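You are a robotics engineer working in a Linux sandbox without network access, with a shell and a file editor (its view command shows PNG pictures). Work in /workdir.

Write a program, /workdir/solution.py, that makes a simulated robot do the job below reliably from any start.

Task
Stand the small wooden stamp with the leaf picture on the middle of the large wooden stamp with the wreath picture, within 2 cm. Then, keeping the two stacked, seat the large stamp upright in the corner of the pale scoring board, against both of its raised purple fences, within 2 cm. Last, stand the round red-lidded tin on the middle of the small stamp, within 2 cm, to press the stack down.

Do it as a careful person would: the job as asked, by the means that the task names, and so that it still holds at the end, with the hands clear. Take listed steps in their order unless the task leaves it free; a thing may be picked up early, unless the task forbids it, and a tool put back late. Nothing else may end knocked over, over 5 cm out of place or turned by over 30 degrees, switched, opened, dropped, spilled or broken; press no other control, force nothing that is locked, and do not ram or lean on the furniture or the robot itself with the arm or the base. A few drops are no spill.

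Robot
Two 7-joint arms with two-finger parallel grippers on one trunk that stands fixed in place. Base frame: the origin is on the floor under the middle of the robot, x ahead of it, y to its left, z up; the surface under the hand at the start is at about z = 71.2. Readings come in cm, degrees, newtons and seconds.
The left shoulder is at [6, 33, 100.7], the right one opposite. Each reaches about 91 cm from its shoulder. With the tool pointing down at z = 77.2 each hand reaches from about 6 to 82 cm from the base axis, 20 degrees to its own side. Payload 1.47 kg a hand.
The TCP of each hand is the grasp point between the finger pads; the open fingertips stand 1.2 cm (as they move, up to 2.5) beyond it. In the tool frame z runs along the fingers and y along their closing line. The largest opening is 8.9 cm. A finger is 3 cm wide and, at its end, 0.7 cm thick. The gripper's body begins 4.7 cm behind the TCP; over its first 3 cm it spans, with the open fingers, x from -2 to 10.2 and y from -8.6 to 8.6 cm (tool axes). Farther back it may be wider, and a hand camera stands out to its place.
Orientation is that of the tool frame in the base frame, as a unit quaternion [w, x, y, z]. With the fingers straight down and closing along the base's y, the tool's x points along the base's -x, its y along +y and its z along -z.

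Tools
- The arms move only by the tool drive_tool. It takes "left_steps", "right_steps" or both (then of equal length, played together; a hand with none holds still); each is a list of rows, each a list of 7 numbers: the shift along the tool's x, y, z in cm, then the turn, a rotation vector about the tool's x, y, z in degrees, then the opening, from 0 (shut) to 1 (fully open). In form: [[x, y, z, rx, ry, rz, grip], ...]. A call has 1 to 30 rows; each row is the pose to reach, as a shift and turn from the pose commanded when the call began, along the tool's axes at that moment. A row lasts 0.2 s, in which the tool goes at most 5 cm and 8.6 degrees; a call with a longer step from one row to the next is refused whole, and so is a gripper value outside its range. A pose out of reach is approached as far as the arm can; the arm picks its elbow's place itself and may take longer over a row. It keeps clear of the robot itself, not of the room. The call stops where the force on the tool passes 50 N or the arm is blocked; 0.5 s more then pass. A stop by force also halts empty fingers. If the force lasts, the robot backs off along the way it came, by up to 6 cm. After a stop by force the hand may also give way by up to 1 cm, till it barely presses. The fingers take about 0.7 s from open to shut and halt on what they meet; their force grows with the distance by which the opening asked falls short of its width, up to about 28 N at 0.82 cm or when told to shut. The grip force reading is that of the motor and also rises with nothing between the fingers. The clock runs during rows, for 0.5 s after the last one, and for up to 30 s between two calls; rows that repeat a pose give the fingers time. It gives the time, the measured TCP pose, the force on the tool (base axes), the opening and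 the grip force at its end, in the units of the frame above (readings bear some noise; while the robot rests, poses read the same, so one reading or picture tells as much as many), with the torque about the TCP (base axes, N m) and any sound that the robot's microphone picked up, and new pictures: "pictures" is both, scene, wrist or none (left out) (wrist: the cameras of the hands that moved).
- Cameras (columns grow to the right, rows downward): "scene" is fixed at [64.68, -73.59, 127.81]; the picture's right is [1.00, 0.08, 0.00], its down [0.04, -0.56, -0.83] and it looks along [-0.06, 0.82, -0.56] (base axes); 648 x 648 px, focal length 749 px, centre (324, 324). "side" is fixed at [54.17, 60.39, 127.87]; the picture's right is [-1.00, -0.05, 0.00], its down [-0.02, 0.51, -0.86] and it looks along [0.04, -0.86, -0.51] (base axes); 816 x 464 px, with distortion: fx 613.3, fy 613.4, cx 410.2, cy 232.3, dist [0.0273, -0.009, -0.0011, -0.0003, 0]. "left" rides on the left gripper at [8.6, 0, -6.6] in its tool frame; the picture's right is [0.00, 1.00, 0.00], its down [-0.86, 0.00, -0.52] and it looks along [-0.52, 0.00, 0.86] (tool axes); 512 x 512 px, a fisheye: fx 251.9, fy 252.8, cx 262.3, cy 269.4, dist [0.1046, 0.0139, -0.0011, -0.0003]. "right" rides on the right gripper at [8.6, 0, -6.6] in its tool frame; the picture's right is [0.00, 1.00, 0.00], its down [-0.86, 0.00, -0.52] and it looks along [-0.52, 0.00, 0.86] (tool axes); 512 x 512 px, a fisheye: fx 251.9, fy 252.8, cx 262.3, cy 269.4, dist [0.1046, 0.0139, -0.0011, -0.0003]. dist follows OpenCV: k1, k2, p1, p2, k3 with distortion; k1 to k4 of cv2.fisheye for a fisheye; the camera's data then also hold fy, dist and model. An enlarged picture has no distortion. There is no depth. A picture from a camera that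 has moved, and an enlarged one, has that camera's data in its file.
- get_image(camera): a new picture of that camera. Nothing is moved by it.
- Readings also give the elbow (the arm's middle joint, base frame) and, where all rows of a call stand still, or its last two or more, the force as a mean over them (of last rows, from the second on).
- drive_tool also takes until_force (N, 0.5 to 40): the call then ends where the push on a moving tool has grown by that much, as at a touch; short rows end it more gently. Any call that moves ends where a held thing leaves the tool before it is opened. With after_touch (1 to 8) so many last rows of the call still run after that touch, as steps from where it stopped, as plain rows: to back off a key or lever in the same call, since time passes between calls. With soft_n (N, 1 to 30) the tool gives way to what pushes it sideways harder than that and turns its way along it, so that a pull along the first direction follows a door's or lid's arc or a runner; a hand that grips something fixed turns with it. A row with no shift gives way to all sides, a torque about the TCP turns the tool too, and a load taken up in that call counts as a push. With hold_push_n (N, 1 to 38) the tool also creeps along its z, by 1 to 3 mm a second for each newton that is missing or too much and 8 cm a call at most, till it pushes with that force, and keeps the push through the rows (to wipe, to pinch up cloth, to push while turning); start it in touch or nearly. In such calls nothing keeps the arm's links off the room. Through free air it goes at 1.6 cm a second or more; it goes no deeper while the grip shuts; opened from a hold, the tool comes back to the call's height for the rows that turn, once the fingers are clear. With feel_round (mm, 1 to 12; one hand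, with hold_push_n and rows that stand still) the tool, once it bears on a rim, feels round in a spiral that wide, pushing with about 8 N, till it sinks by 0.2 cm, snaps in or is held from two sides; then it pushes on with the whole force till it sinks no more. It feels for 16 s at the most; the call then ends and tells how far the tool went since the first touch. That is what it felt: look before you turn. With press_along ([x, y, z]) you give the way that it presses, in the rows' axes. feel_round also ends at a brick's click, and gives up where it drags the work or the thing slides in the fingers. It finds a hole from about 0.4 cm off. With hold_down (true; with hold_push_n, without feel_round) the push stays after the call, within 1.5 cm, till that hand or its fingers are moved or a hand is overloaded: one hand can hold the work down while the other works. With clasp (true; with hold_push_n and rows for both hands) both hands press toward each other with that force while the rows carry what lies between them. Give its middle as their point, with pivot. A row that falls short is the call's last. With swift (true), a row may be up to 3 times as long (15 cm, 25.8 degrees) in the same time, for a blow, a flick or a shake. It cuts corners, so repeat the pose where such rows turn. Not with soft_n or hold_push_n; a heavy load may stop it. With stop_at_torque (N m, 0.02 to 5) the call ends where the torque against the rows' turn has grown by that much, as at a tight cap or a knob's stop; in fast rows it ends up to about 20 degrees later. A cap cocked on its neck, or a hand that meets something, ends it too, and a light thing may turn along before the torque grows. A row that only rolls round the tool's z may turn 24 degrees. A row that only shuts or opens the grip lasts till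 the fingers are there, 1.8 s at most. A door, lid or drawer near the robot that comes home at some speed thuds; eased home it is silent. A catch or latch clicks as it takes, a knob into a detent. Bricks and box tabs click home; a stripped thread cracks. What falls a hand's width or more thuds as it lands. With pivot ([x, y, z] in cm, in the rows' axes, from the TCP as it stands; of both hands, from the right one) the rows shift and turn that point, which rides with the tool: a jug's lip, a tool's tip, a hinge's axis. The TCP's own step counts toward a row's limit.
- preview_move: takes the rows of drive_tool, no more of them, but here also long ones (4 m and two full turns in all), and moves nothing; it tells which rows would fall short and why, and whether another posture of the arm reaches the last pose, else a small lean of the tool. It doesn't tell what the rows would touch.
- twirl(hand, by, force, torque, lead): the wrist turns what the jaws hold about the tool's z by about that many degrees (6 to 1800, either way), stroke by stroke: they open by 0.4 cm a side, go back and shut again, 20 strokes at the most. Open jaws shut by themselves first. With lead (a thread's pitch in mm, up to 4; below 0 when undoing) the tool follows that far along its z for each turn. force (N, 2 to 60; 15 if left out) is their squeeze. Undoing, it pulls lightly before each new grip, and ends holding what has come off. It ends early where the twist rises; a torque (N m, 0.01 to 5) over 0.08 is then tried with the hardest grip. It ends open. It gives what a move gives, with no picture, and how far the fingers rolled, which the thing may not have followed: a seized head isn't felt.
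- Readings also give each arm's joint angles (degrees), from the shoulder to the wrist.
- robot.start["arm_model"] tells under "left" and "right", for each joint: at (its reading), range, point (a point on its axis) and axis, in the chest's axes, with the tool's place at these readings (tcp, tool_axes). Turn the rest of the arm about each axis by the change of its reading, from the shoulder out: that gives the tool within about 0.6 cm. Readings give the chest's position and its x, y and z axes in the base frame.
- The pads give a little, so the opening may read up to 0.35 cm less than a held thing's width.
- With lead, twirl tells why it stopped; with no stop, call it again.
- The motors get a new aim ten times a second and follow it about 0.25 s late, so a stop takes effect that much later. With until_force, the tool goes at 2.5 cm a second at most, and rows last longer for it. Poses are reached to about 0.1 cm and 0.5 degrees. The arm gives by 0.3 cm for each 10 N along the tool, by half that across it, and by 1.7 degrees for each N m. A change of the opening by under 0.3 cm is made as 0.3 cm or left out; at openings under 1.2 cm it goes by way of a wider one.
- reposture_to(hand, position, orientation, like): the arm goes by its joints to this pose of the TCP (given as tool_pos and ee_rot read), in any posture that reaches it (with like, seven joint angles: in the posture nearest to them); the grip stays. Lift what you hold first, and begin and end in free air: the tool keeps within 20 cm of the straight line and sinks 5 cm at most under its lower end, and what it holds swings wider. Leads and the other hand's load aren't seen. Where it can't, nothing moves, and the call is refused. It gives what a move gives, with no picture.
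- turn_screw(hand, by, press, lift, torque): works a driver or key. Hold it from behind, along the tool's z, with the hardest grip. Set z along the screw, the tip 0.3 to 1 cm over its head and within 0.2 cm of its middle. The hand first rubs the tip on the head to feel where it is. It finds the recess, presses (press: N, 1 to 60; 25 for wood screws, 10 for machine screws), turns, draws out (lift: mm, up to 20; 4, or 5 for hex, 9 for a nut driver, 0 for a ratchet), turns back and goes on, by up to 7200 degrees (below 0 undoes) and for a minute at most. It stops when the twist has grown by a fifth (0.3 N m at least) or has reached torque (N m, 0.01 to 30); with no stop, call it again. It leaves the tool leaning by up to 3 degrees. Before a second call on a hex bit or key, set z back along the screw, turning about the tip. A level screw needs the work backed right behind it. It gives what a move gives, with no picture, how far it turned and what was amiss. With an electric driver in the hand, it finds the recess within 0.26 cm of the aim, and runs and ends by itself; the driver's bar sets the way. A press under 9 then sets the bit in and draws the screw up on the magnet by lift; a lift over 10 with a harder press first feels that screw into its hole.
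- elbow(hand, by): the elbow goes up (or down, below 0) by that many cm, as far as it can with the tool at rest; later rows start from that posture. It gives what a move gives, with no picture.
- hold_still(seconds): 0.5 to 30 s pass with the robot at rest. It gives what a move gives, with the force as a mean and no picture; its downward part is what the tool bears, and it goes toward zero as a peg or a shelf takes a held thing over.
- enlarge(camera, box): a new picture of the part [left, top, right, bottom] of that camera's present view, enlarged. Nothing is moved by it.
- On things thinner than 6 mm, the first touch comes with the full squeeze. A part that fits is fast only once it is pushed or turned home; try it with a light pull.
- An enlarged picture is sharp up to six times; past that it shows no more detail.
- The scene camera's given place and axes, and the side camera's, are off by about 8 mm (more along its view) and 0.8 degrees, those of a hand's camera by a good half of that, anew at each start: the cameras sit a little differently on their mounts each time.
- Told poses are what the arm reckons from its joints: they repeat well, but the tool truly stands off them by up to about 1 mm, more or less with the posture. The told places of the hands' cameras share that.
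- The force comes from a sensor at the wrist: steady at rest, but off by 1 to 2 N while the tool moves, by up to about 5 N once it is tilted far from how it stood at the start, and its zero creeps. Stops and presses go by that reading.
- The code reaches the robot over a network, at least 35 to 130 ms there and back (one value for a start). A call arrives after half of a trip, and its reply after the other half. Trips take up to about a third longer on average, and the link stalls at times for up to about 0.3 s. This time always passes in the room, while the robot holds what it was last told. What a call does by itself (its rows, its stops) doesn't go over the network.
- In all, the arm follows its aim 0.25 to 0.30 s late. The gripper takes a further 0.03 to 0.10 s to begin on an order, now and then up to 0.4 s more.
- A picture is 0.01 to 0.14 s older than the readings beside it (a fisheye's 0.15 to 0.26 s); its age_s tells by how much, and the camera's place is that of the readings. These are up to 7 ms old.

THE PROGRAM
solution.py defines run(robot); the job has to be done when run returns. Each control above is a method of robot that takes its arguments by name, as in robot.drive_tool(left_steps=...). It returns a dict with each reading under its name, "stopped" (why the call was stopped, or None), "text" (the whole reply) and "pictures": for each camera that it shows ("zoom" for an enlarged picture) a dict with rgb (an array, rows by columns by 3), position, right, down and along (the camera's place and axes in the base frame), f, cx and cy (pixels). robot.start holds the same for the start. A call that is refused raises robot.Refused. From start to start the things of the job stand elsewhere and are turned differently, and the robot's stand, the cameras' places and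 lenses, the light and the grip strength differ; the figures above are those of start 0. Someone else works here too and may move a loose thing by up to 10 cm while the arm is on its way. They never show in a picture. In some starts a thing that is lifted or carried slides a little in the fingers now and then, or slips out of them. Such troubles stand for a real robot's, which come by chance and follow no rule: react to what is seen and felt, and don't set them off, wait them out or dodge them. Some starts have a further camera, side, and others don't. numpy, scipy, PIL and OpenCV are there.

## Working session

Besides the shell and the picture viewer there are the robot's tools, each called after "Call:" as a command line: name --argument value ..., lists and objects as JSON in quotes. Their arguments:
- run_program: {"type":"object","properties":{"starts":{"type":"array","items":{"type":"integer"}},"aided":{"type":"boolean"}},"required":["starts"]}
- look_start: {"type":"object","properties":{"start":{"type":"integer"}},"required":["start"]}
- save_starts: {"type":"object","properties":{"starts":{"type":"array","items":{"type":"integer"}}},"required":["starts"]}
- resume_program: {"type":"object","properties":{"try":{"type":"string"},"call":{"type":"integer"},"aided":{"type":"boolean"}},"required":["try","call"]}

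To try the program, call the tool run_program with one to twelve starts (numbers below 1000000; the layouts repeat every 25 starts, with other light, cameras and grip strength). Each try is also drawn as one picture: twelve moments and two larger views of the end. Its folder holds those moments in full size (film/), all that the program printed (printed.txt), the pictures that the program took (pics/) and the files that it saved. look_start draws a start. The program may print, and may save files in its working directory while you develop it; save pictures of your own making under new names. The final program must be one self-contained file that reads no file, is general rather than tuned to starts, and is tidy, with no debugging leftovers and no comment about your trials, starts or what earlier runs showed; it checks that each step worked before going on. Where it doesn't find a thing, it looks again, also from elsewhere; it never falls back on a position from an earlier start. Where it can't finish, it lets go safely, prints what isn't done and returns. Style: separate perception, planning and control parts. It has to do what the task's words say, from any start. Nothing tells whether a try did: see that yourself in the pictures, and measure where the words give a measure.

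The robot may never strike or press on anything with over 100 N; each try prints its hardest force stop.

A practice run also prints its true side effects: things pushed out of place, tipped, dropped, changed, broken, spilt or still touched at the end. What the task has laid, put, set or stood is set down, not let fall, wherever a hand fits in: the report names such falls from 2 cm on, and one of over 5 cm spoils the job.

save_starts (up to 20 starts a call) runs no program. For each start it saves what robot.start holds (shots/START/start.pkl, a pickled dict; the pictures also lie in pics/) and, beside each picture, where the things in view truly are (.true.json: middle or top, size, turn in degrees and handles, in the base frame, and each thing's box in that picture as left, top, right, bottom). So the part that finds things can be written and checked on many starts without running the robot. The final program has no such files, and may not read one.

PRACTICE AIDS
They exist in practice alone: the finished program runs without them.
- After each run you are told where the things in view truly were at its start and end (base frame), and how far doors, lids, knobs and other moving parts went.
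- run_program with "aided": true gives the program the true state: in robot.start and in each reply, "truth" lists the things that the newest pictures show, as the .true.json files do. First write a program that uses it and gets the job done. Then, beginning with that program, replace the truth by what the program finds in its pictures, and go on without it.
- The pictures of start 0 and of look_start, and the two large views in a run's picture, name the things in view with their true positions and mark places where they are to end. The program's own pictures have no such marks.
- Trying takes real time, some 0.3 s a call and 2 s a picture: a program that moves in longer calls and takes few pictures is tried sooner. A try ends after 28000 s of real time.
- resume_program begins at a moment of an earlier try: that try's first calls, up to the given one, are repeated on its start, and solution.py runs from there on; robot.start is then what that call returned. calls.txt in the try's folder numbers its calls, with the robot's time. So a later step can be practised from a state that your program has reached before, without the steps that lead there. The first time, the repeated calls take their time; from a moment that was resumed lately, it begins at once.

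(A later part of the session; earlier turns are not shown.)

```bash
cd /workdir && sed -n 1,520p solution.py
```

```text
"""Stack two stamps, seat the stack in the scoring board's corner and weigh it down with the tin.

Lengths are in cm and angles in degrees; places are in the robot's base frame.
"""

from contextlib import contextmanager, suppress
from dataclasses import dataclass, replace
from functools import lru_cache
from itertools import cycle, product

import cv2
import numpy as np
from scipy import ndimage
from scipy.optimize import least_squares
from scipy.spatial.transform import Rotation

UP = np.array([0.0, 0.0, 1.0])
DESK_Z = 71.2
WORK_AREA = ((39.0, 100.0), (-56.0, 40.0))

LEAF, WREATH, TIN, BOARD = "leaf stamp", "wreath stamp", "tin", "scoring board"

# Half sizes about each thing's middle. The board's x points to its long fence, its y to the short.
HALF = {
    BOARD: np.array([7.0, 9.5, 0.6]),
    WREATH: np.array([2.3, 2.3, 1.2]),
    LEAF: np.array([1.8, 1.8, 1.2]),
    TIN: np.array([3.1, 3.1, 1.85]),
}
STAMP_HEIGHT = 2.4
FENCE_HEIGHT = 0.5
FENCE_CORNER = np.array([5.6, 7.9])
STILL = 0.7             # a thing that shifts by more than this between two looks has been moved


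class Setback(Exception):
    """A step went wrong in a way that a new look and a new try may mend."""


class FellShort(Setback):
    """The arm did not get to where it was sent."""


class Impasse(Exception):
    """The job can't be finished."""


# --------------------------------------------------------------------------------------------------
# Geometry
# --------------------------------------------------------------------------------------------------

def wrap(angle, period=360.0):
    return (angle + period / 2) % period - period / 2


def turn_about(axis, angle):
    return Rotation.from_rotvec(np.radians(angle) * np.asarray(axis, float)).as_matrix()


def bearing(vector):
    return float(np.degrees(np.arctan2(vector[1], vector[0])))


def lean(direction):
    """The angle between a direction and straight up."""
    return float(np.degrees(np.arctan2(np.hypot(direction[0], direction[1]), direction[2])))


def gap(a, b):
    return float(np.linalg.norm(a - b))


def gap_xy(a, b):
    return float(np.hypot(a[0] - b[0], a[1] - b[1]))


def circle(radius, angles):
    return radius * np.column_stack([np.cos(np.radians(angles)), np.sin(np.radians(angles))])


def at_height(points, z):
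    return np.insert(points, 2, z, axis=-1)


def lattice(*axes):
    return np.stack(np.meshgrid(*axes, indexing="ij"), axis=-1)


def desk_grid(cell):
    return lattice(*(np.arange(low, high, cell) for low, high in WORK_AREA))


@dataclass(frozen=True, eq=False)
class Pose:
    """A frame: its origin, and its axes as the columns of a matrix."""

    pos: np.ndarray
    rot: np.ndarray

    @staticmethod
    def level(pos, yaw):
        return Pose(np.array(pos, float), turn_about(UP, yaw))

    @property
    def yaw(self):
        return bearing(self.rot[:, 0])

    def to_base(self, points):
        return points @ self.rot.T + self.pos

    def to_local(self, points):
        return (points - self.pos) @ self.rot

    def shifted(self, shift):
        return Pose(self.pos + shift, self.rot)

    def at_height(self, z):
        return self.shifted((z - self.pos[2]) * UP)

    def levelled(self):
        return Pose.level(self.pos, self.yaw)

    def inverse(self):
        return Pose(-self.pos @ self.rot, self.rot.T)

    def __matmul__(self, other):
        return Pose(self.to_base(other.pos), self.rot @ other.rot)

    def turn_to(self, other):
        """The rotation vector, in this frame's axes, that turns it into the other."""
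        return np.degrees(Rotation.from_matrix(self.rot.T @ other.rot).as_rotvec())

    def toward(self, other, share):
        return Pose(self.pos + share * (other.pos - self.pos),
                    self.rot @ turn_about(self.turn_to(other), share))


def footprint(kind):
    if kind == TIN:
        return circle(HALF[TIN][0], np.arange(0, 360, 15))
    return np.array([(1, 1), (-1, 1), (-1, -1), (1, -1)]) * HALF[kind][:2]


@lru_cache
def body(kind):
    """Points along the edges of a thing's top and bottom, in its own frame."""
    corners = footprint(kind)
    per_side = 1 if kind == TIN else 4
    edge = np.linspace(corners, np.roll(corners, 1, axis=0), per_side, endpoint=False)
    return np.vstack([at_height(edge.reshape(-1, 2), sign * HALF[kind][2]) for sign in (-1, 1)])


def fences():
    """The outline of the board's two fences."""
    (x, y, _), (inner_x, inner_y) = HALF[BOARD], FENCE_CORNER
    return np.array([(x, -y), (x, y), (-x, y), (-x, inner_y), (inner_x, inner_y), (inner_x, -y)])


# --------------------------------------------------------------------------------------------------
# Perception
# --------------------------------------------------------------------------------------------------

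SYMMETRY = {BOARD: 360.0, WREATH: 360.0 / 7, LEAF: 180.0, TIN: 360.0}
SEARCH_YAWS = {BOARD: range(0, 360, 6), WREATH: range(0, 51, 9), LEAF: range(0, 180, 12), TIN: [0]}
SEARCH_LEVELS = {BOARD: [0.0], WREATH: [0.6], LEAF: [0.6, 3.0], TIN: [0.6, 3.0, 6.0]}
# How firmly a fit holds the height, the yaw and the offset that stands for blur.
FIRMNESS = {BOARD: (100, 0.01, 1), WREATH: (0.3, 0.01, 1), LEAF: (0.3, 0.01, 3),
            TIN: (0.1, 100, 100)}
# The rounds of the search for a toppled pose: trials kept, their scatter, and whether they may tip.
REFINEMENTS = ((20, 1.5, 0), (12, 0.7, 0), (8, 0.6, 1), (6, 0.6, 1), (4, 0.4, 1), (3, 0.3, 1),
               (3, 0.2, 1))
WREATH_RADIUS = 1.12
CELL = 0.5
DESK_GRID = desk_grid(CELL)


class View:
    """A picture of a hand's fisheye camera. `mount` corrects the camera's told place and axes."""

    def __init__(self, picture, mount):
        self.picture = picture
        told = Pose(np.array(picture["position"], float),
                    np.column_stack([picture[axis] for axis in ("right", "down", "along")]))
        self.camera = told @ Pose(mount[:3], turn_about(mount[3:], 1.0))

    def project(self, points):
        lens = self.picture
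        x, y, z = np.moveaxis(self.camera.to_local(points), -1, 0)
        radius = np.hypot(x, y) + 1e-9
        angle = np.minimum(np.arctan2(radius, z), 1.5)
        scale = angle * np.polyval([*lens["dist"][::-1], 1.0], angle ** 2) / radius
        return np.stack([lens["f"] * scale * x + lens["cx"],
                         lens["fy"] * scale * y + lens["cy"]], axis=-1)

    def shows(self, pixels):
        height, width = self.picture["rgb"].shape[:2]
        return ((pixels > 2) & (pixels < [width - 3, height - 3])).all(axis=-1)

    def shows_clear(self, pixels):
        """Whether the pixels lie in the lens's circle, clear of the fingers and the palm."""
        x, y = np.moveaxis(pixels / self.picture["rgb"].shape[1::-1] - 0.5, -1, 0)
        above_hand = y < np.where(np.abs(x) < 0.13, 0.35, 0.1)
        return self.shows(pixels) & (np.hypot(x, y) < 0.58) & above_hand

    def colours(self, blur):
        return cv2.split(cv2.GaussianBlur(self.picture["rgb"].astype(np.float32), (0, 0), blur))

    def yellowness(self):
        red, _, blue = self.colours(0.6)
        return (red - blue) / (red + blue + 10)

    def redness(self):
        """Zero for wood, desk and board; above zero for the stamps' rubber and the tin's lid."""
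        red, green, blue = np.add(self.colours(0.8), 5)
        image = np.log(red / np.maximum(green, blue) / np.maximum(green / blue, 1))
        return 3 * np.maximum(image - np.median(image) - 0.15, 0)

    def greyness(self):
        """High for the tin's bare metal; lower for the pale purple board, and lowest for wood."""
        red, green, blue = np.add(self.colours(0.8), 5)
        return -np.log(np.maximum(np.maximum(red, blue) / green - 1, 0) + 0.03)

    def slant(self, point):
        """How far from straight down the camera looks at the point."""
        return lean(self.camera.pos - point)

    def silhouette(self, kind, pose):
        mask = np.zeros(self.picture["rgb"].shape[:2], np.float32)
        hull = cv2.convexHull(self.project(pose.to_base(body(kind))).astype(np.float32))
        return cv2.fillConvexPoly(mask, np.round(16 * hull).astype(np.int32), 1.0, shift=4)


def sample(image, pixels):
    pixels = pixels.astype(np.float32)
    return cv2.remap(image, pixels[..., 0], pixels[..., 1], cv2.INTER_LINEAR,
                     borderMode=cv2.BORDER_REPLICATE)


def logarithmic(image):
    """Evens out light and shade; the sign stays."""
    return np.sign(image) * np.log(np.abs(image) + 5)


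def marking_image(kind, view):
    """A picture in which this thing's marking is brighter than what is around it."""
    if kind == BOARD:
        _, green, blue = view.colours(0.8)
        return (blue - green) / (blue + green + 12)
    green = view.picture["rgb"][..., 1].astype(np.float32)
    return green if kind == TIN else -green


@lru_cache
def marking(kind):
    """The anticlockwise outlines of what marks a thing's top: fences, dots, leaf or label."""
    if kind == BOARD:
        return [np.vstack([np.linspace(a, b, int(gap_xy(a, b) / 0.3), endpoint=False)
                           for a, b in zip(fences(), np.roll(fences(), -1, axis=0))])]
    if kind == WREATH:
        return [middle + circle(0.425, np.arange(0, 360, 20))
                for middle in circle(WREATH_RADIUS, np.arange(7) * SYMMETRY[WREATH])]
    if kind == LEAF:
        across, along = circle(1.0, np.arange(0, 360, 5)).T
        bulge = 0.645 * across * np.abs(across) ** 0.63
        return [np.column_stack([bulge + 0.39 * along, 1.3 * along])]
    return [circle(2.52, np.arange(0, 360, 5))]


def marking_height(kind):
    return HALF[kind][2] + (FENCE_HEIGHT if kind == BOARD else 0.0)


@lru_cache
def edge_model(kind):
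    """Points on the clean stretches of the marking's edge, and the outward normals there."""
    points, normals = [], []
    for outline in marking(kind):
        ahead, behind = (np.roll(outline, step, axis=0) - outline for step in (-1, 1))
        bend = np.abs(wrap(np.array([bearing(a) - bearing(-b) for a, b in zip(ahead, behind)])))
        unclean = ndimage.maximum_filter1d(bend > 30, 3, mode="wrap")
        tangent = (ahead - behind) / np.linalg.norm(ahead - behind, axis=1, keepdims=True)
        normal = tangent[:, ::-1] * [1, -1]
        if kind == WREATH:
            unclean |= np.abs(normal @ outline.mean(axis=0)) < 0.55 * WREATH_RADIUS
        points.append(outline[~unclean])
        normals.append(normal[~unclean])
    return at_height(np.vstack(points), marking_height(kind)), at_height(np.vstack(normals), 0.0)


@lru_cache(maxsize=None)
def template(kind, yaw, cell):
    """The marking as seen from above, less its mean, and the disc around it that is compared."""
    radius = np.hypot(*HALF[BOARD][:2]) + 1 if kind == BOARD else 0.96 * HALF[kind][0]
    size, fine = 2 * int(radius / cell + 1) + 1, 4

    def paint(outlines):
        canvas = np.zeros((size * fine, size * fine), np.float32)
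        for outline in outlines:
            spots = (outline @ turn_about(UP, yaw)[:2, :2].T)[:, ::-1] * fine / cell
            cv2.fillPoly(canvas, [np.round(16 * (spots + (size * fine - 1) / 2)).astype(np.int32)],
                         1.0, shift=4)
        return cv2.resize(canvas, (size, size), interpolation=cv2.INTER_AREA)

    mark, disc = paint(marking(kind)), paint([circle(radius, np.arange(0, 360, 10))])
    mark = (mark - mark.sum() / disc.sum()) * disc
    return mark / np.sqrt((mark ** 2).sum() * disc.sum()), disc / disc.sum()


def candidates(kind, view, image, z, area):
    """The few poses, with the middle at height z, whose template fits the picture best."""
    cell, border = 0.5 if kind == BOARD else 0.17, HALF[kind][1]
    spots = lattice(*(np.arange(low - border, high + border, cell) for low, high in area))
    plan = sample(image, view.project(at_height(spots, z + marking_height(kind))))
    plan, noise = (np.clip(plan, 0.1, 0.35), 0.02) if kind == BOARD else (logarithmic(plan), 0.15)
    mean, square = (cv2.filter2D(p, -1, template(kind, 0, cell)[1]) for p in (plan, plan * plan))
    scores = np.array([cv2.filter2D(plan, -1, template(kind, yaw, cell)[0])
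                       for yaw in SEARCH_YAWS[kind]])
    best = scores.max(axis=0) / np.sqrt(np.maximum(square - mean * mean, 0) + noise ** 2)
    for _ in range(3):
        i, j = np.unravel_index(best.argmax(), best.shape)
        if best[i, j] < 0.5:
            break
        yield Pose.level([*spots[i, j], z], SEARCH_YAWS[kind][scores[:, i, j].argmax()])
        best[np.linalg.norm(spots - spots[i, j], axis=-1) < HALF[kind][0]] = 0


@dataclass(frozen=True, eq=False)
class Sighting:
    """A thing found in a picture: its pose, and the edge pixels that the pose was fitted to."""

    kind: str
    view: View
    pose: Pose
    points: np.ndarray
    pixels: np.ndarray
    normals: np.ndarray
    contrast: float

    def errors(self, pose, view):
        return ((view.project(pose.to_base(self.points)) - self.pixels) * self.normals).sum(axis=1)

    @property
    def distance(self):
        return float(np.linalg.norm(self.pose.pos - self.view.camera.pos))

    @property
    def quality(self):
        """The share of the marking's edge that shows where the pose puts it."""
        errors = self.errors(self.pose, self.view)
        pixels_per_cm = self.view.picture["f"] / self.distance
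        slack = 0.45 + (0.08 if self.kind == BOARD else 0.03) * pixels_per_cm
        return np.sum(np.abs(errors - np.median(errors)) < slack) / len(edge_model(self.kind)[0])

    def standing_on(self, z):
        """The pose slid along the line of sight till the thing's foot is at height z."""
        sight = self.pose.pos + marking_height(self.kind) * UP - self.view.camera.pos
        return self.pose.shifted(sight * (z + HALF[self.kind][2] - self.pose.pos[2]) / sight[2])


def trace_edges(kind, view, image, pose, reach):
    """Looks for the marking's edge within `reach` cm of where the pose puts it."""
    points, normals = edge_model(kind)
    if kind == BOARD:
        flank_shows = ((pose.to_local(view.camera.pos) - points) * normals).sum(axis=1) > 0
        points = points - FENCE_HEIGHT * flank_shows[:, None] * UP
    pixels, beside, outside = (view.project(pose.to_base(points + 0.05 * offset))
                               for offset in (0, np.cross(UP, normals), normals))
    tangent = beside - pixels
    tangent /= np.linalg.norm(tangent, axis=1, keepdims=True) + 1e-9
    across = tangent[:, ::-1] * [1, -1]
    scale = ((outside - pixels) * across).sum(axis=1) / 0.05
    across *= np.sign(scale)[:, None]
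    limit = np.clip(reach * np.median(np.abs(scale)), 2.0, 20.0)
    steps = np.arange(-limit - 2, limit + 2.01, 0.5)
    line = pixels[:, None] + steps[:, None] * across[:, None]
    profile = np.mean([sample(image, line + k * tangent[:, None]) for k in (-0.7, 0, 0.7)], axis=0)
    fall = -ndimage.gaussian_filter1d(profile, 1.5, axis=1, order=1, mode="nearest")
    rows, peak = np.arange(len(points)), 4 + fall[:, 4:-4].argmax(axis=1)
    before, at, after = (fall[rows, peak + k] for k in (-1, 0, 1))
    offset = steps[peak] + 0.25 * (before - after) / np.minimum(before - 2 * at + after, -1e-9)
    inner, outer = profile[rows, peak - 4], profile[rows, peak + 4]
    contrast = (inner - outer) / (1.0 if kind == BOARD else np.abs(inner + outer) + 10)
    good = (at >= np.maximum(before, after)) & (contrast > 0.1) & view.shows(pixels)
    if good.sum() < 12:
        return None
    return Sighting(kind, view, pose, points[good], (pixels + offset[:, None] * across)[good],
                    across[good], float(np.median(contrast[good])))


def nudged(pose, change):
    return Pose(pose.pos + change[:3], turn_about(UP, change[3]) @ pose.rot)


def robust_fit(errors, count, rounds):
    """The `count` numbers, near zero, that make most of the errors small."""
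    return least_squares(errors, np.zeros(count), loss="soft_l1", f_scale=0.3, max_nfev=rounds).x


def fit_edges(kind, view, image, pose):
    """Refines place and yaw. A common offset of all edge pixels takes up the picture's blur."""
    z = pose.pos[2]
    for reach in np.array([0.3, 0.2, 0.1]) * (3 if kind == BOARD else 1):
        seen = trace_edges(kind, view, image, pose, reach)
        if seen is None:
            return None

        def errors(x, seen=seen):
            drift = np.multiply(FIRMNESS[kind], [seen.pose.pos[2] + x[2] - z, x[3], x[4]])
            return np.r_[seen.errors(nudged(seen.pose, x), view) + x[4], drift]

        pose = nudged(pose, robust_fit(errors, 5, rounds=25))
    return replace(seen, pose=pose)


def rim(half, z):
    """Points along the four sides of a square."""
    side = np.column_stack([np.full(12, half), np.linspace(-0.87, 0.87, 12) * half, np.full(12, z)])
    return np.vstack([side @ turn_about(UP, angle) for angle in range(0, 360, 90)])


def rim_steps(view, poses):
    """For poses of the wreath stamp: how clearly paler or yellower wood ends at its top's rim."""
    inner, outer = (view.project(np.array([pose.to_base(ring) for pose in poses]))
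                    for ring in (rim(2.16, HALF[WREATH][2]), rim(2.44, HALF[WREATH][2])))
    steps = [sample(image, inner) - sample(image, outer)
             for image in (np.log(view.colours(0.6)[1] + 5), 2 * view.yellowness())]
    return np.clip(np.max(steps, axis=0) / 0.25, -1, 1), inner


def square_up(pose, views):
    """Of the seven turns that fit the wreath's dots, takes the one that fits the block's sides."""
    poses = [pose @ Pose.level([0, 0, 0], k * SYMMETRY[WREATH]) for k in range(7)]
    return poses[np.argmax(sum(rim_steps(view, poses)[0].mean(axis=1) for view in views
                               if lean(pose.to_local(view.camera.pos)) < 65))]


def convincing(seen, guess):
    """Less is asked of a thing that is found where it was, since part may be hidden or in glare."""
    unmoved = guess is not None and gap_xy(seen.pose.pos, guess.pos) < 1
    if seen.kind == BOARD:
        return seen.quality > (0.5 if unmoved else 0.72) and seen.view.slant(seen.pose.pos) < 62
    if seen.distance > 42 or seen.view.slant(seen.pose.pos + HALF[seen.kind][2] * UP) > 54:
        return False
    if seen.kind == LEAF:
        face = seen.pose.to_base(at_height(circle(1.55, np.arange(0, 360, 10)), HALF[LEAF][2]))
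        wood = sample(seen.view.yellowness(), seen.view.project(face)[None]) > 0.05
        quality, contrast = (0.65, 0.25) if unmoved and seen.distance < 14 else (0.88, 0.34)
        return seen.quality > quality and seen.contrast > contrast and wood.mean() > 0.9
    return seen.quality > 0.7 and seen.contrast > 0.34


def find(kind, view, heights, area=WORK_AREA, guess=None):
    """The best sighting of a thing whose middle is near one of these heights, or None."""
    image = marking_image(kind, view)
    trials = [pose for z in heights for pose in candidates(kind, view, image, z, area)]
    fits = [fit_edges(kind, view, image, pose) for pose in trials + ([guess] if guess else [])]
    fits = [seen for seen in fits if seen and convincing(seen, guess)
            and min(heights) - 2.5 < seen.pose.pos[2] < max(heights) + 2.5]
    if not fits:
        return None
    best = max(fits, key=lambda seen: seen.quality + seen.contrast)
    pose = square_up(best.pose, [view]) if kind == WREATH else best.pose
    return replace(best, pose=pose, points=pose.to_local(best.pose.to_base(best.points)))


def find_covered_wreath(view, leaf):
    """Finds the wreath stamp by what shows of its rim around the leaf stamp, seen from above."""
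    covered = view.silhouette(LEAF, leaf)
    pose = leaf.shifted(-STAMP_HEIGHT * UP)
    for shifts, turns in ((np.arange(-11, 12) * 0.2, np.arange(-45, 45, 7.5)),
                          (np.arange(-3, 4) * 0.06, np.arange(-6, 7, 2.0))):
        poses = [nudged(pose, np.array([x, y, 0, turn]))
                 for x, y, turn in product(shifts, shifts, turns)]
        steps, pixels = rim_steps(view, poses)
        hidden = sample(covered, pixels)
        scores = (steps * (1 - hidden) + 0.45 * hidden).mean(axis=1)
        pose = poses[scores.argmax()]
    return pose, scores.max()


@dataclass(frozen=True, eq=False)
class Face:
    """A face of a thing. The first half of its probes is brighter in the image than the second."""

    view: View
    image: np.ndarray
    normal: np.ndarray
    probes: np.ndarray
    least_facing: float

    def agreement(self, places, turns):
        """For many poses: near one where the face shows as it should, else near zero."""
        sight = self.view.camera.pos - places
        facing = (turns @ self.normal * sight).sum(axis=1) / np.linalg.norm(sight, axis=1)
        weight = np.clip(2 * (facing - self.least_facing), 0, 1)
        shown = weight > 0
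        if shown.any():
            points = places[shown, None] + self.probes @ turns[shown].transpose(0, 2, 1)
            pixels = self.view.project(points)
            values = sample(self.image, pixels)
            inside, outside = np.split(values, 2, axis=1)
            match = (inside - outside).mean(axis=1) / 2 / np.sqrt(values.var(axis=1) + 0.15 ** 2)
            weight[shown] *= self.view.shows_clear(pixels).all(axis=1) * np.maximum(match, 0) ** 6
        return weight


def blobs(view, image, size):
    """Points on the lines of sight to the few bright blobs of this size that stand out most."""
    cell = 0.15
    spots = at_height(desk_grid(cell), DESK_Z + STAMP_HEIGHT)
    pixels = view.project(spots)
    window = np.ones((int(size / cell),) * 2)
    peaks = cv2.morphologyEx(sample(image, pixels), cv2.MORPH_TOPHAT, window)
    peaks = cv2.GaussianBlur(peaks, (0, 0), 0.4 * size / cell)
    found = ((peaks == ndimage.maximum_filter(peaks, 11)) & view.shows_clear(pixels)
             & (np.linalg.norm(spots - view.camera.pos, axis=-1) < 40))
    return spots[found][np.argsort(-peaks[found])[:6]]


def top_face(kind, view):
```

Call:
run_program --starts '[209,210,211,213,214,215,216,217,218,219,220,221]'

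```text
start 209: the program ran to its end; ended at 306 s after 189 calls; force stops 0; side effects: none; picture: runs/023_start209/film.png
truly, at the start (base frame, cm): leaf stamp middle [72.5, 8.7, 72.4], turned -119.0 degrees; wreath stamp middle [60.8, -6.7, 72.4], turned -110.0 degrees; scoring board face top [75.0, -8.7, 72.4], turned -90.0 degrees; sealed brads tin middle [77.5, -25.4, 73.0], turned 22.0 degrees; sealed ink pad middle [75.0, 16.3, 72.1], turned -90.0 degrees
truly, at the end (base frame, cm): leaf stamp middle [78.8, -2.7, 76.1], turned 180.0 degrees; wreath stamp middle [78.7, -2.8, 73.7], turned -180.0 degrees; scoring board face top [75.3, -8.5, 72.4], turned -90.0 degrees; sealed brads tin middle [78.9, -2.8, 79.1], turned -28.0 degrees; scoring board middle [75.3, -8.5, 72.0], turned -90.0 degrees; sealed ink pad middle [75.0, 16.3, 72.1], turned -90.0 degrees; middle desk unit top drawer middle [58.4, 45.5, 60.3], slid to 0.0 (shut 0.0, open 31.3)
truly, parts that move: middle desk unit top drawer slides from 0 (shut) to 313 (open) mm: 0 at the start, 0 to 0 on the way, 0 at the end
Setback: the leaf stamp is not where it was.
Setback: stopped in row 13 (right hand): the held thing left the tool; the commanded pose is now the measured one.
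Putting the tin aside.
All three steps are done.

start 210: the program ran to its end; ended at 140 s after 76 calls; force stops 0; side effects: none; picture: runs/023_start210/film.png
truly, at the start (base frame, cm): leaf stamp middle [66.5, 6.7, 72.4], turned 164.0 degrees; wreath stamp middle [64.4, -8.8, 72.4], turned 10.0 degrees; scoring board face top [77.2, -5.0, 72.4], turned -90.0 degrees; sealed brads tin middle [67.1, -21.2, 73.0], turned -42.0 degrees; thick leather planner middle [73.5, -52.5, 75.4], turned -93.0 degrees; thin leather planner middle [72.0, -53.0, 72.5], turned -91.0 degrees; scoring board middle [77.2, -5.0, 72.0], turned -90.0 degrees; sealed ink pad middle [77.2, 20.0, 72.1], turned -90.0 degrees
truly, at the end (base frame, cm): leaf stamp middle [80.8, 0.8, 76.1], turned 179.0 degrees; wreath stamp middle [80.8, 0.9, 73.7], turned -1.0 degrees; scoring board face top [77.4, -4.8, 72.4], turned -91.0 degrees; sealed brads tin middle [80.9, 0.9, 79.1], turned -28.0 degrees; scoring board middle [77.4, -4.8, 72.0], turned -91.0 degrees; sealed ink pad middle [77.2, 20.0, 72.1], turned -90.0 degrees; middle desk unit top drawer middle [63.4, 45.5, 60.3], slid to 0.0 (shut 0.0, open 31.3)
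truly, parts that move: middle desk unit top drawer slides from 0 (shut) to 313 (open) mm: 0 at the start, 0 to 0 on the way, 0 at the end; middle desk unit second drawer slides from 0 (shut) to 313 (open) mm: 0 at the start, 0 to 0 on the way, 0 at the end
All three steps are done.

start 211: the program ran to its end; ended at 143 s after 77 calls; force stops 0; side effects: none; picture: runs/023_start211/film.png
truly, at the start (base frame, cm): leaf stamp middle [68.4, 9.2, 72.4], turned -174.0 degrees; wreath stamp middle [64.6, -0.6, 72.4], turned 48.0 degrees; scoring board face top [81.1, -5.0, 72.4], turned -90.0 degrees; sealed brads tin middle [48.1, -19.3, 73.0], turned -51.0 degrees; sealed ink pad middle [81.1, 20.0, 72.1], turned -90.0 degrees
truly, at the end (base frame, cm): leaf stamp middle [84.7, 1.0, 76.1], turned -180.0 degrees; wreath stamp middle [84.5, 0.9, 73.7], turned 0.0 degrees; scoring board face top [81.2, -4.8, 72.4], turned -90.0 degrees; sealed brads tin middle [84.8, 1.1, 79.1], turned -46.0 degrees; scoring board middle [81.2, -4.8, 72.0], turned -90.0 degrees; sealed ink pad middle [81.1, 20.0, 72.1], turned -90.0 degrees; felt pen middle [111.2, 0.3, 101.7], turned 122.0 degrees; felt pen middle [111.1, -2.8, 101.7], turned -41.0 degrees; felt pen middle [111.2, 1.8, 101.7], turned -52.0 degrees; felt pen middle [111.2, -4.2, 101.3], turned 140.0 degrees; felt pen middle [112.4, -1.6, 101.7], turned -113.0 degrees; felt pen middle [112.6, -0.5, 101.4], turned -23.0 degrees; felt pen middle [112.5, -4.6, 101.3], turned -67.0 degrees; felt pen middle [112.6, -2.8, 101.4], turned 21.0 degrees; felt pen middle [112.8, 2.5, 101.1], turned -117.0 degrees; jute pouch middle [113.5, -1.1, 102.4], turned -90.0 degrees
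truly, parts that move: middle desk unit top drawer slides from 0 (shut) to 313 (open) mm: 0 at the start, 0 to 0 on the way, 0 at the end
All three steps are done.

start 213: the program ran to its end; ended at 199 s after 126 calls; force stops 0; side effects: none; picture: runs/023_start213/film.png
truly, at the start (base frame, cm): leaf stamp middle [53.4, 1.5, 72.4], turned 31.0 degrees; wreath stamp middle [63.5, -2.5, 72.4], turned -167.0 degrees; scoring board face top [75.0, -9.0, 72.4], turned -90.0 degrees; sealed brads tin middle [48.5, -24.4, 73.0], turned 44.0 degrees; sealed ink pad middle [75.0, 16.0, 72.1], turned -90.0 degrees
truly, at the end (base frame, cm): leaf stamp middle [79.3, -3.6, 76.1], turned 0.0 degrees; wreath stamp middle [78.7, -3.2, 73.7], turned -180.0 degrees; scoring board face top [75.4, -8.8, 72.4], turned -90.0 degrees; sealed brads tin middle [79.4, -3.6, 79.1], turned 54.0 degrees; scoring board middle [75.4, -8.8, 72.0], turned -90.0 degrees; sealed ink pad middle [75.0, 16.0, 72.1], turned -90.0 degrees; middle desk unit top drawer middle [58.4, 45.5, 60.3], slid to 0.0 (shut 0.0, open 31.3)
truly, parts that move: middle desk unit top drawer slides from 0 (shut) to 313 (open) mm: 0 at the start, 0 to 0 on the way, 0 at the end; middle desk unit second drawer slides from 0 (shut) to 313 (open) mm: 0 at the start, 0 to 0 on the way, 0 at the end
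Setback: the leaf stamp is not where it was.
Setback: stopped in row 5 (right hand): the held thing left the tool; the commanded pose is now the measured one.
All three steps are done.

start 214: the program ran to its end; ended at 139 s after 76 calls; force stops 0; side effects: none; picture: runs/023_start214/film.png
truly, at the start (base frame, cm): leaf stamp middle [52.2, 1.9, 72.4], turned 144.0 degrees; wreath stamp middle [57.5, -13.9, 72.4], turned -66.0 degrees; scoring board face top [75.0, -8.0, 72.4], turned -90.0 degrees; sealed brads tin middle [78.0, -23.7, 73.0], turned 179.0 degrees; thick leather planner middle [68.5, -52.5, 75.4], turned -93.0 degrees; thin leather planner middle [67.0, -53.0, 72.5], turned -91.0 degrees; scoring board middle [75.0, -8.0, 72.0], turned -90.0 degrees; sealed ink pad middle [75.0, 17.0, 72.1], turned -90.0 degrees
truly, at the end (base frame, cm): leaf stamp middle [78.6, -2.2, 76.1], turned 90.0 degrees; wreath stamp middle [78.6, -2.2, 73.7], turned -90.0 degrees; scoring board face top [75.2, -7.9, 72.4], turned -90.0 degrees; sealed brads tin middle [78.7, -2.1, 79.1], turned -165.0 degrees; scoring board middle [75.2, -7.9, 72.0], turned -90.0 degrees; sealed ink pad middle [75.0, 17.0, 72.1], turned -90.0 degrees; middle desk unit top drawer middle [58.4, 45.5, 60.3], slid to 0.0 (shut 0.0, open 31.3)
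truly, parts that move: middle desk unit top drawer slides from 0 (shut) to 313 (open) mm: 0 at the start, 0 to 0 on the way, 0 at the end
All three steps are done.

start 215: the program ran to its end; ended at 166 s after 93 calls; force stops 0; side effects: none; picture: runs/023_start215/film.png
truly, at the start (base frame, cm): leaf stamp middle [66.1, 2.5, 72.4], turned -113.0 degrees; wreath stamp middle [59.7, -11.3, 72.4], turned 75.0 degrees; scoring board face top [75.0, -14.2, 72.4], turned -90.0 degrees; sealed brads tin middle [50.7, -25.2, 73.0], turned 164.0 degrees; scoring board middle [75.0, -14.2, 72.0], turned -90.0 degrees; thick leather planner middle [68.5, -52.5, 75.4], turned -93.0 degrees; thin leather planner middle [67.0, -53.0, 72.5], turned -91.0 degrees; sealed ink pad middle [75.0, 10.8, 72.1], turned -90.0 degrees
truly, at the end (base frame, cm): leaf stamp middle [78.7, -8.6, 76.1], turned 180.0 degrees; wreath stamp middle [78.8, -8.5, 73.7], turned 90.0 degrees; scoring board face top [75.3, -14.1, 72.4], turned -90.0 degrees; sealed brads tin middle [78.7, -8.5, 79.1], turned -154.0 degrees; scoring board middle [75.3, -14.1, 72.0], turned -90.0 degrees; sealed ink pad middle [75.0, 10.8, 72.1], turned -90.0 degrees; middle desk unit top drawer middle [58.4, 45.5, 60.3], slid to 0.0 (shut 0.0, open 31.3)
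truly, parts that move: middle desk unit top drawer slides from 0 (shut) to 313 (open) mm: 0 at the start, 0 to 0 on the way, 0 at the end
Setback: stopped in row 6 (right hand): the held thing left the tool; the commanded pose is now the measured one.
All three steps are done.

start 216: the program ran to its end; ended at 139 s after 76 calls; force stops 0; side effects: none; picture: runs/023_start216/film.png
truly, at the start (base frame, cm): leaf stamp middle [67.1, 7.2, 72.4], turned -102.0 degrees; wreath stamp middle [56.1, -2.1, 72.4], turned -4.0 degrees; scoring board face top [75.0, -11.8, 72.4], turned -90.0 degrees; sealed brads tin middle [80.3, -26.6, 73.0], turned -173.0 degrees; sealed ink pad middle [75.0, 13.2, 72.1], turned -90.0 degrees; scoring board middle [75.0, -11.8, 72.0], turned -90.0 degrees
truly, at the end (base frame, cm): leaf stamp middle [78.7, -5.9, 76.1], turned -90.0 degrees; wreath stamp middle [78.7, -5.9, 73.7], turned 0.0 degrees; scoring board face top [75.3, -11.6, 72.4], turned -90.0 degrees; sealed brads tin middle [78.8, -5.9, 79.1], turned -157.0 degrees; scoring board middle [75.3, -11.6, 72.0], turned -90.0 degrees; sealed ink pad middle [75.0, 13.2, 72.1], turned -90.0 degrees; felt pen middle [111.2, -4.2, 101.3], turned 140.0 degrees; felt pen middle [111.1, -2.8, 101.7], turned -41.0 degrees; felt pen middle [111.2, 0.3, 101.7], turned 122.0 degrees; felt pen middle [112.6, -2.8, 101.4], turned 21.0 degrees; felt pen middle [112.6, -0.5, 101.4], turned -23.0 degrees; jute pouch middle [113.5, -1.1, 102.4], turned -90.0 degrees
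truly, parts that move: middle desk unit top drawer slides from 0 (shut) to 313 (open) mm: 0 at the start, 0 to 0 on the way, 0 at the end
All three steps are done.

start 217: the program ran to its end; ended at 137 s after 76 calls; force stops 0; side effects: none; picture: runs/023_start217/film.png
truly, at the start (base frame, cm): leaf stamp middle [69.5, 9.6, 72.4], turned 95.0 degrees; wreath stamp middle [62.5, 7.6, 72.4], turned 49.0 degrees; scoring board face top [76.2, -5.0, 72.4], turned -90.0 degrees; sealed brads tin middle [52.3, -17.9, 73.0], turned 60.0 degrees; sealed ink pad middle [76.2, 20.0, 72.1], turned -90.0 degrees; scoring board middle [76.2, -5.0, 72.0], turned -90.0 degrees
truly, at the end (base frame, cm): leaf stamp middle [79.9, 0.9, 76.1], turned 90.0 degrees; wreath stamp middle [79.9, 0.9, 73.7], turned 0.0 degrees; scoring board face top [76.5, -4.8, 72.4], turned -90.0 degrees; sealed brads tin middle [80.0, 0.9, 79.1], turned 66.0 degrees; scoring board middle [76.5, -4.8, 72.0], turned -90.0 degrees; sealed ink pad middle [76.2, 20.0, 72.1], turned -90.0 degrees; middle desk unit top drawer middle [63.4, 45.5, 60.3], slid to 0.0 (shut 0.0, open 31.3)
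truly, parts that move: middle desk unit top drawer slides from 0 (shut) to 313 (open) mm: 0 at the start, 0 to 0 on the way, 0 at the end; middle desk unit second drawer slides from 0 (shut) to 313 (open) mm: 0 at the start, 0 to 0 on the way, 0 at the end
All three steps are done.

start 218: the program ran to its end; ended at 138 s after 75 calls; force stops 0; side effects: none; picture: runs/023_start218/film.png
truly, at the start (base frame, cm): leaf stamp middle [56.0, 3.1, 72.4], turned -41.0 degrees; wreath stamp middle [60.9, -16.3, 72.4], turned 128.0 degrees; scoring board face top [75.0, -12.4, 72.4], turned -90.0 degrees; sealed brads tin middle [50.9, -24.8, 73.0], turned -93.0 degrees; sealed ink pad middle [75.0, 12.6, 72.1], turned -90.0 degrees; thick leather planner middle [68.5, -52.5, 75.4], turned -93.0 degrees; thin leather planner middle [67.0, -53.0, 72.5], turned -91.0 degrees; scoring board middle [75.0, -12.4, 72.0], turned -90.0 degrees
truly, at the end (base frame, cm): leaf stamp middle [78.6, -6.6, 76.1], turned -90.0 degrees; wreath stamp middle [78.6, -6.6, 73.7], turned 89.0 degrees; scoring board face top [75.2, -12.2, 72.4], turned -91.0 degrees; sealed brads tin middle [78.7, -6.5, 79.1], turned -85.0 degrees; scoring board middle [75.2, -12.2, 72.0], turned -91.0 degrees; sealed ink pad middle [75.0, 12.6, 72.1], turned -90.0 degrees
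All three steps are done.

start 219: the program ran to its end; ended at 145 s after 76 calls; force stops 0; side effects: none; picture: runs/023_start219/film.png
truly, at the start (base frame, cm): leaf stamp middle [53.5, 6.4, 72.4], turned 127.0 degrees; wreath stamp middle [64.9, 2.4, 72.4], turned -17.0 degrees; scoring board face top [78.3, -5.0, 72.4], turned -90.0 degrees; sealed brads tin middle [72.6, -20.5, 73.0], turned -160.0 degrees; thick leather planner middle [68.5, -52.5, 75.4], turned -93.0 degrees; thin leather planner middle [67.0, -53.0, 72.5], turned -91.0 degrees; scoring board middle [78.3, -5.0, 72.0], turned -90.0 degrees
truly, at the end (base frame, cm): leaf stamp middle [81.8, 1.0, 76.1], turned 90.0 degrees; wreath stamp middle [81.8, 1.0, 73.7], turned -90.0 degrees; scoring board face top [78.5, -4.7, 72.4], turned -90.0 degrees; sealed brads tin middle [81.9, 1.1, 79.1], turned -145.0 degrees; scoring board middle [78.5, -4.7, 72.0], turned -90.0 degrees; sealed ink pad middle [78.3, 20.0, 72.1], turned -90.0 degrees; felt pen middle [111.2, 0.3, 101.7], turned 122.0 degrees; felt pen middle [111.1, -2.8, 101.7], turned -41.0 degrees; felt pen middle [111.2, 1.8, 101.7], turned -52.0 degrees; felt pen middle [111.2, -4.2, 101.3], turned 140.0 degrees; felt pen middle [112.6, -0.5, 101.4], turned -23.0 degrees; felt pen middle [112.6, -2.8, 101.4], turned 21.0 degrees; felt pen middle [112.8, 2.5, 101.1], turned -117.0 degrees; jute pouch middle [113.5, -1.1, 102.4], turned -90.0 degrees; coloured pencil middle [111.0, 17.9, 102.0], turned -146.0 degrees; coloured pencil middle [111.6, 17.2, 101.9], turned -155.0 degrees
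truly, parts that move: middle desk unit top drawer slides from 0 (shut) to 313 (open) mm: 0 at the start, 0 to 0 on the way, 0 at the end
All three steps are done.

start 220: the program ran to its end; ended at 130 s after 75 calls; force stops 0; side effects: none; picture: runs/023_start220/film.png
truly, at the start (base frame, cm): leaf stamp middle [57.4, 3.9, 72.4], turned 37.0 degrees; wreath stamp middle [58.9, -3.0, 72.4], turned -159.0 degrees; scoring board face top [70.2, -10.0, 72.4], turned -90.0 degrees; sealed brads tin middle [47.8, -16.1, 73.0], turned 35.0 degrees; sealed ink pad middle [70.2, 15.0, 72.1], turned -90.0 degrees; scoring board middle [70.2, -10.0, 72.0], turned -90.0 degrees
truly, at the end (base frame, cm): leaf stamp middle [73.8, -4.0, 76.1], turned 0.0 degrees; wreath stamp middle [73.8, -4.0, 73.7], turned -180.0 degrees; scoring board face top [70.4, -9.6, 72.4], turned -90.0 degrees; sealed brads tin middle [73.9, -4.0, 79.1], turned 37.0 degrees; scoring board middle [70.4, -9.6, 72.0], turned -90.0 degrees; sealed ink pad middle [70.2, 15.0, 72.1], turned -90.0 degrees; middle desk unit top drawer middle [58.4, 40.5, 60.3], slid to 0.0 (shut 0.0, open 31.3)
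truly, parts that move: middle desk unit top drawer slides from 0 (shut) to 313 (open) mm: 0 at the start, 0 to 0 on the way, 0 at the end; middle desk unit second drawer slides from 0 (shut) to 313 (open) mm: 0 at the start, 0 to 0 on the way, 0 at the end
All three steps are done.

start 221: the program ran to its end; ended at 171 s after 107 calls; force stops 0; side effects: none; picture: runs/023_start221/film.png
truly, at the start (base frame, cm): leaf stamp middle [70.2, 10.6, 72.4], turned -110.0 degrees; wreath stamp middle [61.9, -2.2, 72.4], turned -149.0 degrees; scoring board face top [77.0, -5.0, 72.4], turned -90.0 degrees; sealed brads tin middle [50.4, -10.1, 73.0], turned 14.0 degrees; sealed ink pad middle [77.0, 20.0, 72.1], turned -90.0 degrees; middle desk unit top drawer middle [63.4, 45.5, 60.3], slid to 0.0 (shut 0.0, open 31.3); scoring board middle [77.0, -5.0, 72.0], turned -90.0 degrees
truly, at the end (base frame, cm): leaf stamp middle [80.9, 0.7, 76.1], turned 179.0 degrees; wreath stamp middle [80.8, 0.8, 73.7], turned 180.0 degrees; scoring board face top [77.4, -4.9, 72.4], turned -91.0 degrees; sealed brads tin middle [81.1, 0.8, 79.1], turned 39.0 degrees; scoring board middle [77.4, -4.9, 72.0], turned -91.0 degrees; sealed ink pad middle [77.0, 20.0, 72.1], turned -90.0 degrees
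truly, parts that move: middle desk unit top drawer slides from 0 (shut) to 313 (open) mm: 0 at the start, 0 to 0 on the way, 0 at the end
Setback: the leaf stamp is not where it was.
All three steps are done.
```

```bash
cd /workdir && python3 - <<'E'
import numpy as np
# start: leaf, wreath, board, tin (true, at the end)
d={209:((78.8,-2.7),(78.7,-2.8),(75.3,-8.5),(78.9,-2.8)),
210:((80.8,.8),(80.8,.9),(77.4,-4.8),(80.9,.9)),
211:((84.7,1.0),(84.5,.9),(81.2,-4.8),(84.8,1.1)),
213:((79.3,-3.6),(78.7,-3.2),(75.4,-8.8),(79.4,-3.6)),
214:((78.6,-2.2),(78.6,-2.2),(75.2,-7.9),(78.7,-2.1)),
215:((78.7,-8.6),(78.8,-8.5),(75.3,-14.1),(78.7,-8.5)),
216:((78.7,-5.9),(78.7,-5.9),(75.3,-11.6),(78.8,-5.9)),
217:((79.9,.9),(79.9,.9),(76.5,-4.8),(80.0,.9)),
218:((78.6,-6.6),(78.6,-6.6),(75.2,-12.2),(78.7,-6.5)),
219:((81.8,1.0),(81.8,1.0),(78.5,-4.7),(81.9,1.1)),
220:((73.8,-4.0),(73.8,-4.0),(70.4,-9.6),(73.9,-4.0)),
221:((80.9,.7),(80.8,.8),(77.4,-4.9),(81.1,.8))}
for s,(l,w,b,t) in d.items():
    l,w,b,t=map(np.array,(l,w,b,t))
    print(s,'leaf %.2f corner %.2f tin %.2f'%(np.linalg.norm(l-w),np.linalg.norm(w-b-[3.3,5.6]),np.linalg.norm(t-l)))
E
for f in runs/022_*/printed.txt runs/023_*/printed.txt; do echo "$f slips=$(grep -c 'left the tool' $f) setbacks=$(grep -c Setback $f)"; done; md5sum solution.py
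```

```text
209 leaf 0.14 corner 0.14 tin 0.14
210 leaf 0.10 corner 0.14 tin 0.14
211 leaf 0.22 corner 0.10 tin 0.14
213 leaf 0.72 corner 0.00 tin 0.10
214 leaf 0.00 corner 0.14 tin 0.14
215 leaf 0.14 corner 0.20 tin 0.10
216 leaf 0.00 corner 0.14 tin 0.10
217 leaf 0.00 corner 0.14 tin 0.10
218 leaf 0.00 corner 0.10 tin 0.14
219 leaf 0.00 corner 0.10 tin 0.14
220 leaf 0.00 corner 0.10 tin 0.10
221 leaf 0.14 corner 0.14 tin 0.22
runs/022_start124/printed.txt slips=0 setbacks=0
runs/022_start200/printed.txt slips=0 setbacks=0
runs/022_start201/printed.txt slips=3 setbacks=4
runs/022_start202/printed.txt slips=2 setbacks=3
runs/022_start203/printed.txt slips=0 setbacks=0
runs/022_start204/printed.txt slips=0 setbacks=1
runs/022_start205/printed.txt slips=0 setbacks=2
runs/022_start206/printed.txt slips=2 setbacks=2
runs/022_start207/printed.txt slips=0 setbacks=0
runs/022_start208/printed.txt slips=6 setbacks=6
runs/022_start212/printed.txt slips=4 setbacks=4
runs/022_start237/printed.txt slips=0 setbacks=1
runs/023_start209/printed.txt slips=1 setbacks=2
runs/023_start210/printed.txt slips=0 setbacks=0
runs/023_start211/printed.txt slips=0 setbacks=0
runs/023_start213/printed.txt slips=1 setbacks=2
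runs/023_start214/printed.txt slips=0 setbacks=0
runs/023_start215/printed.txt slips=1 setbacks=1
runs/023_start216/printed.txt slips=0 setbacks=0
runs/023_start217/printed.txt slips=0 setbacks=0
runs/023_start218/printed.txt slips=0 setbacks=0
runs/023_start219/printed.txt slips=0 setbacks=0
runs/023_start220/printed.txt slips=0 setbacks=0
runs/023_start221/printed.txt slips=0 setbacks=1
3acefa8b9bed7b83091dc7280c491051  solution.py
```

View /workdir/runs/023_start209/film.png

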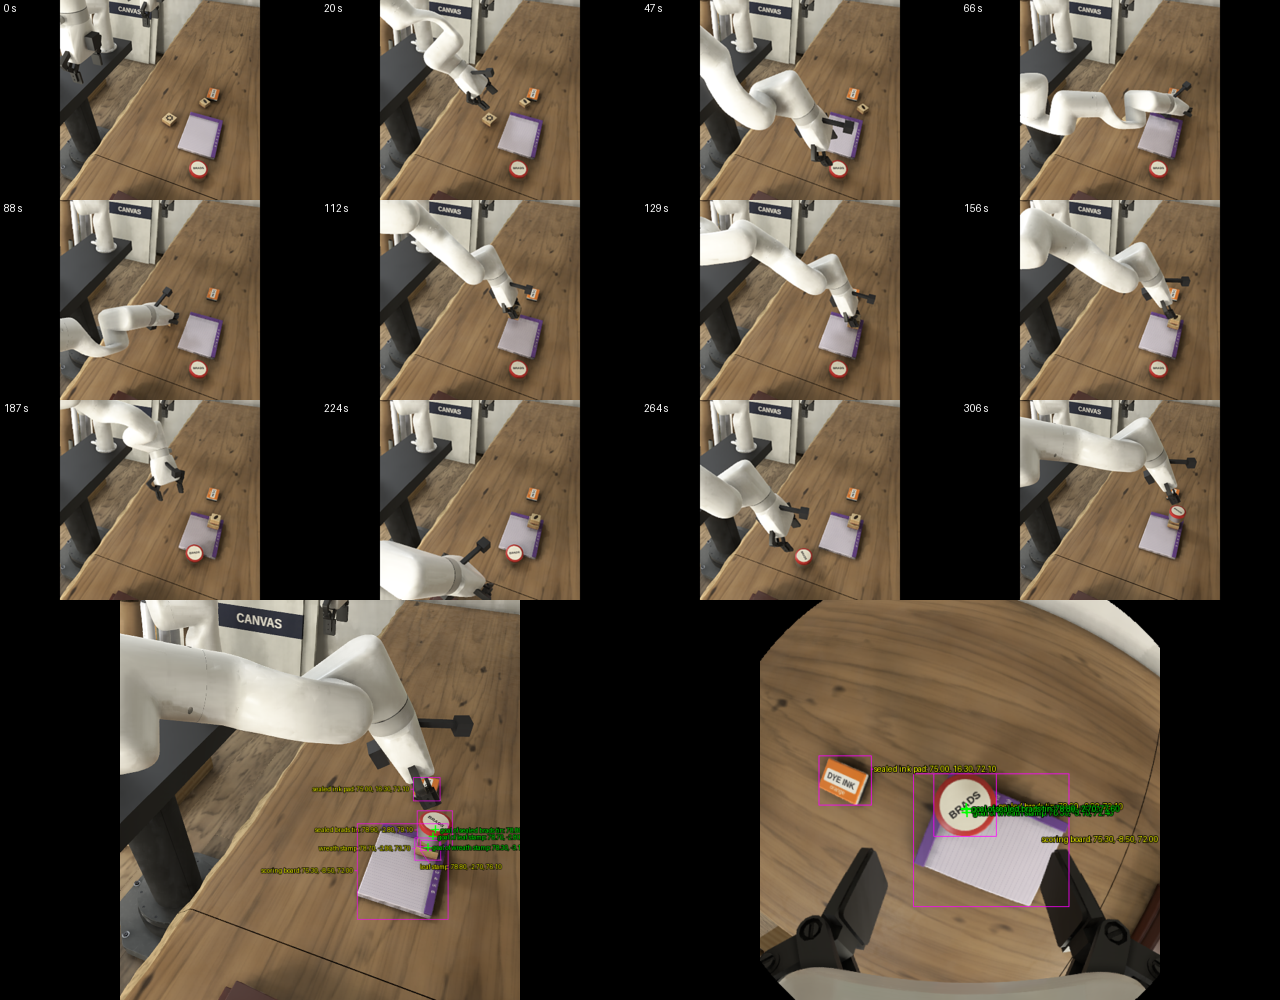

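View /workdir/runs/023_start213/film.png

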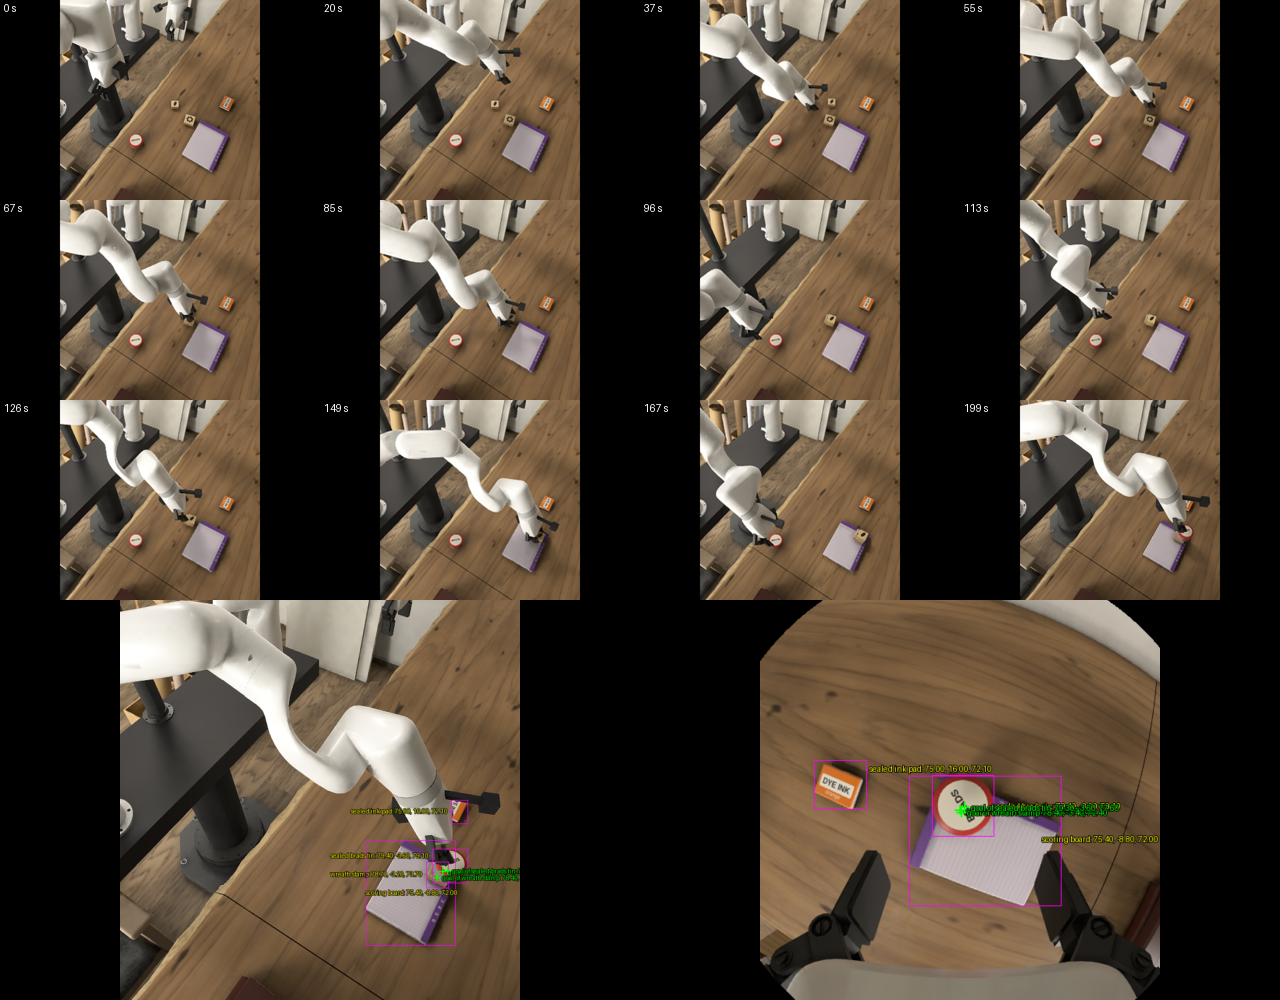

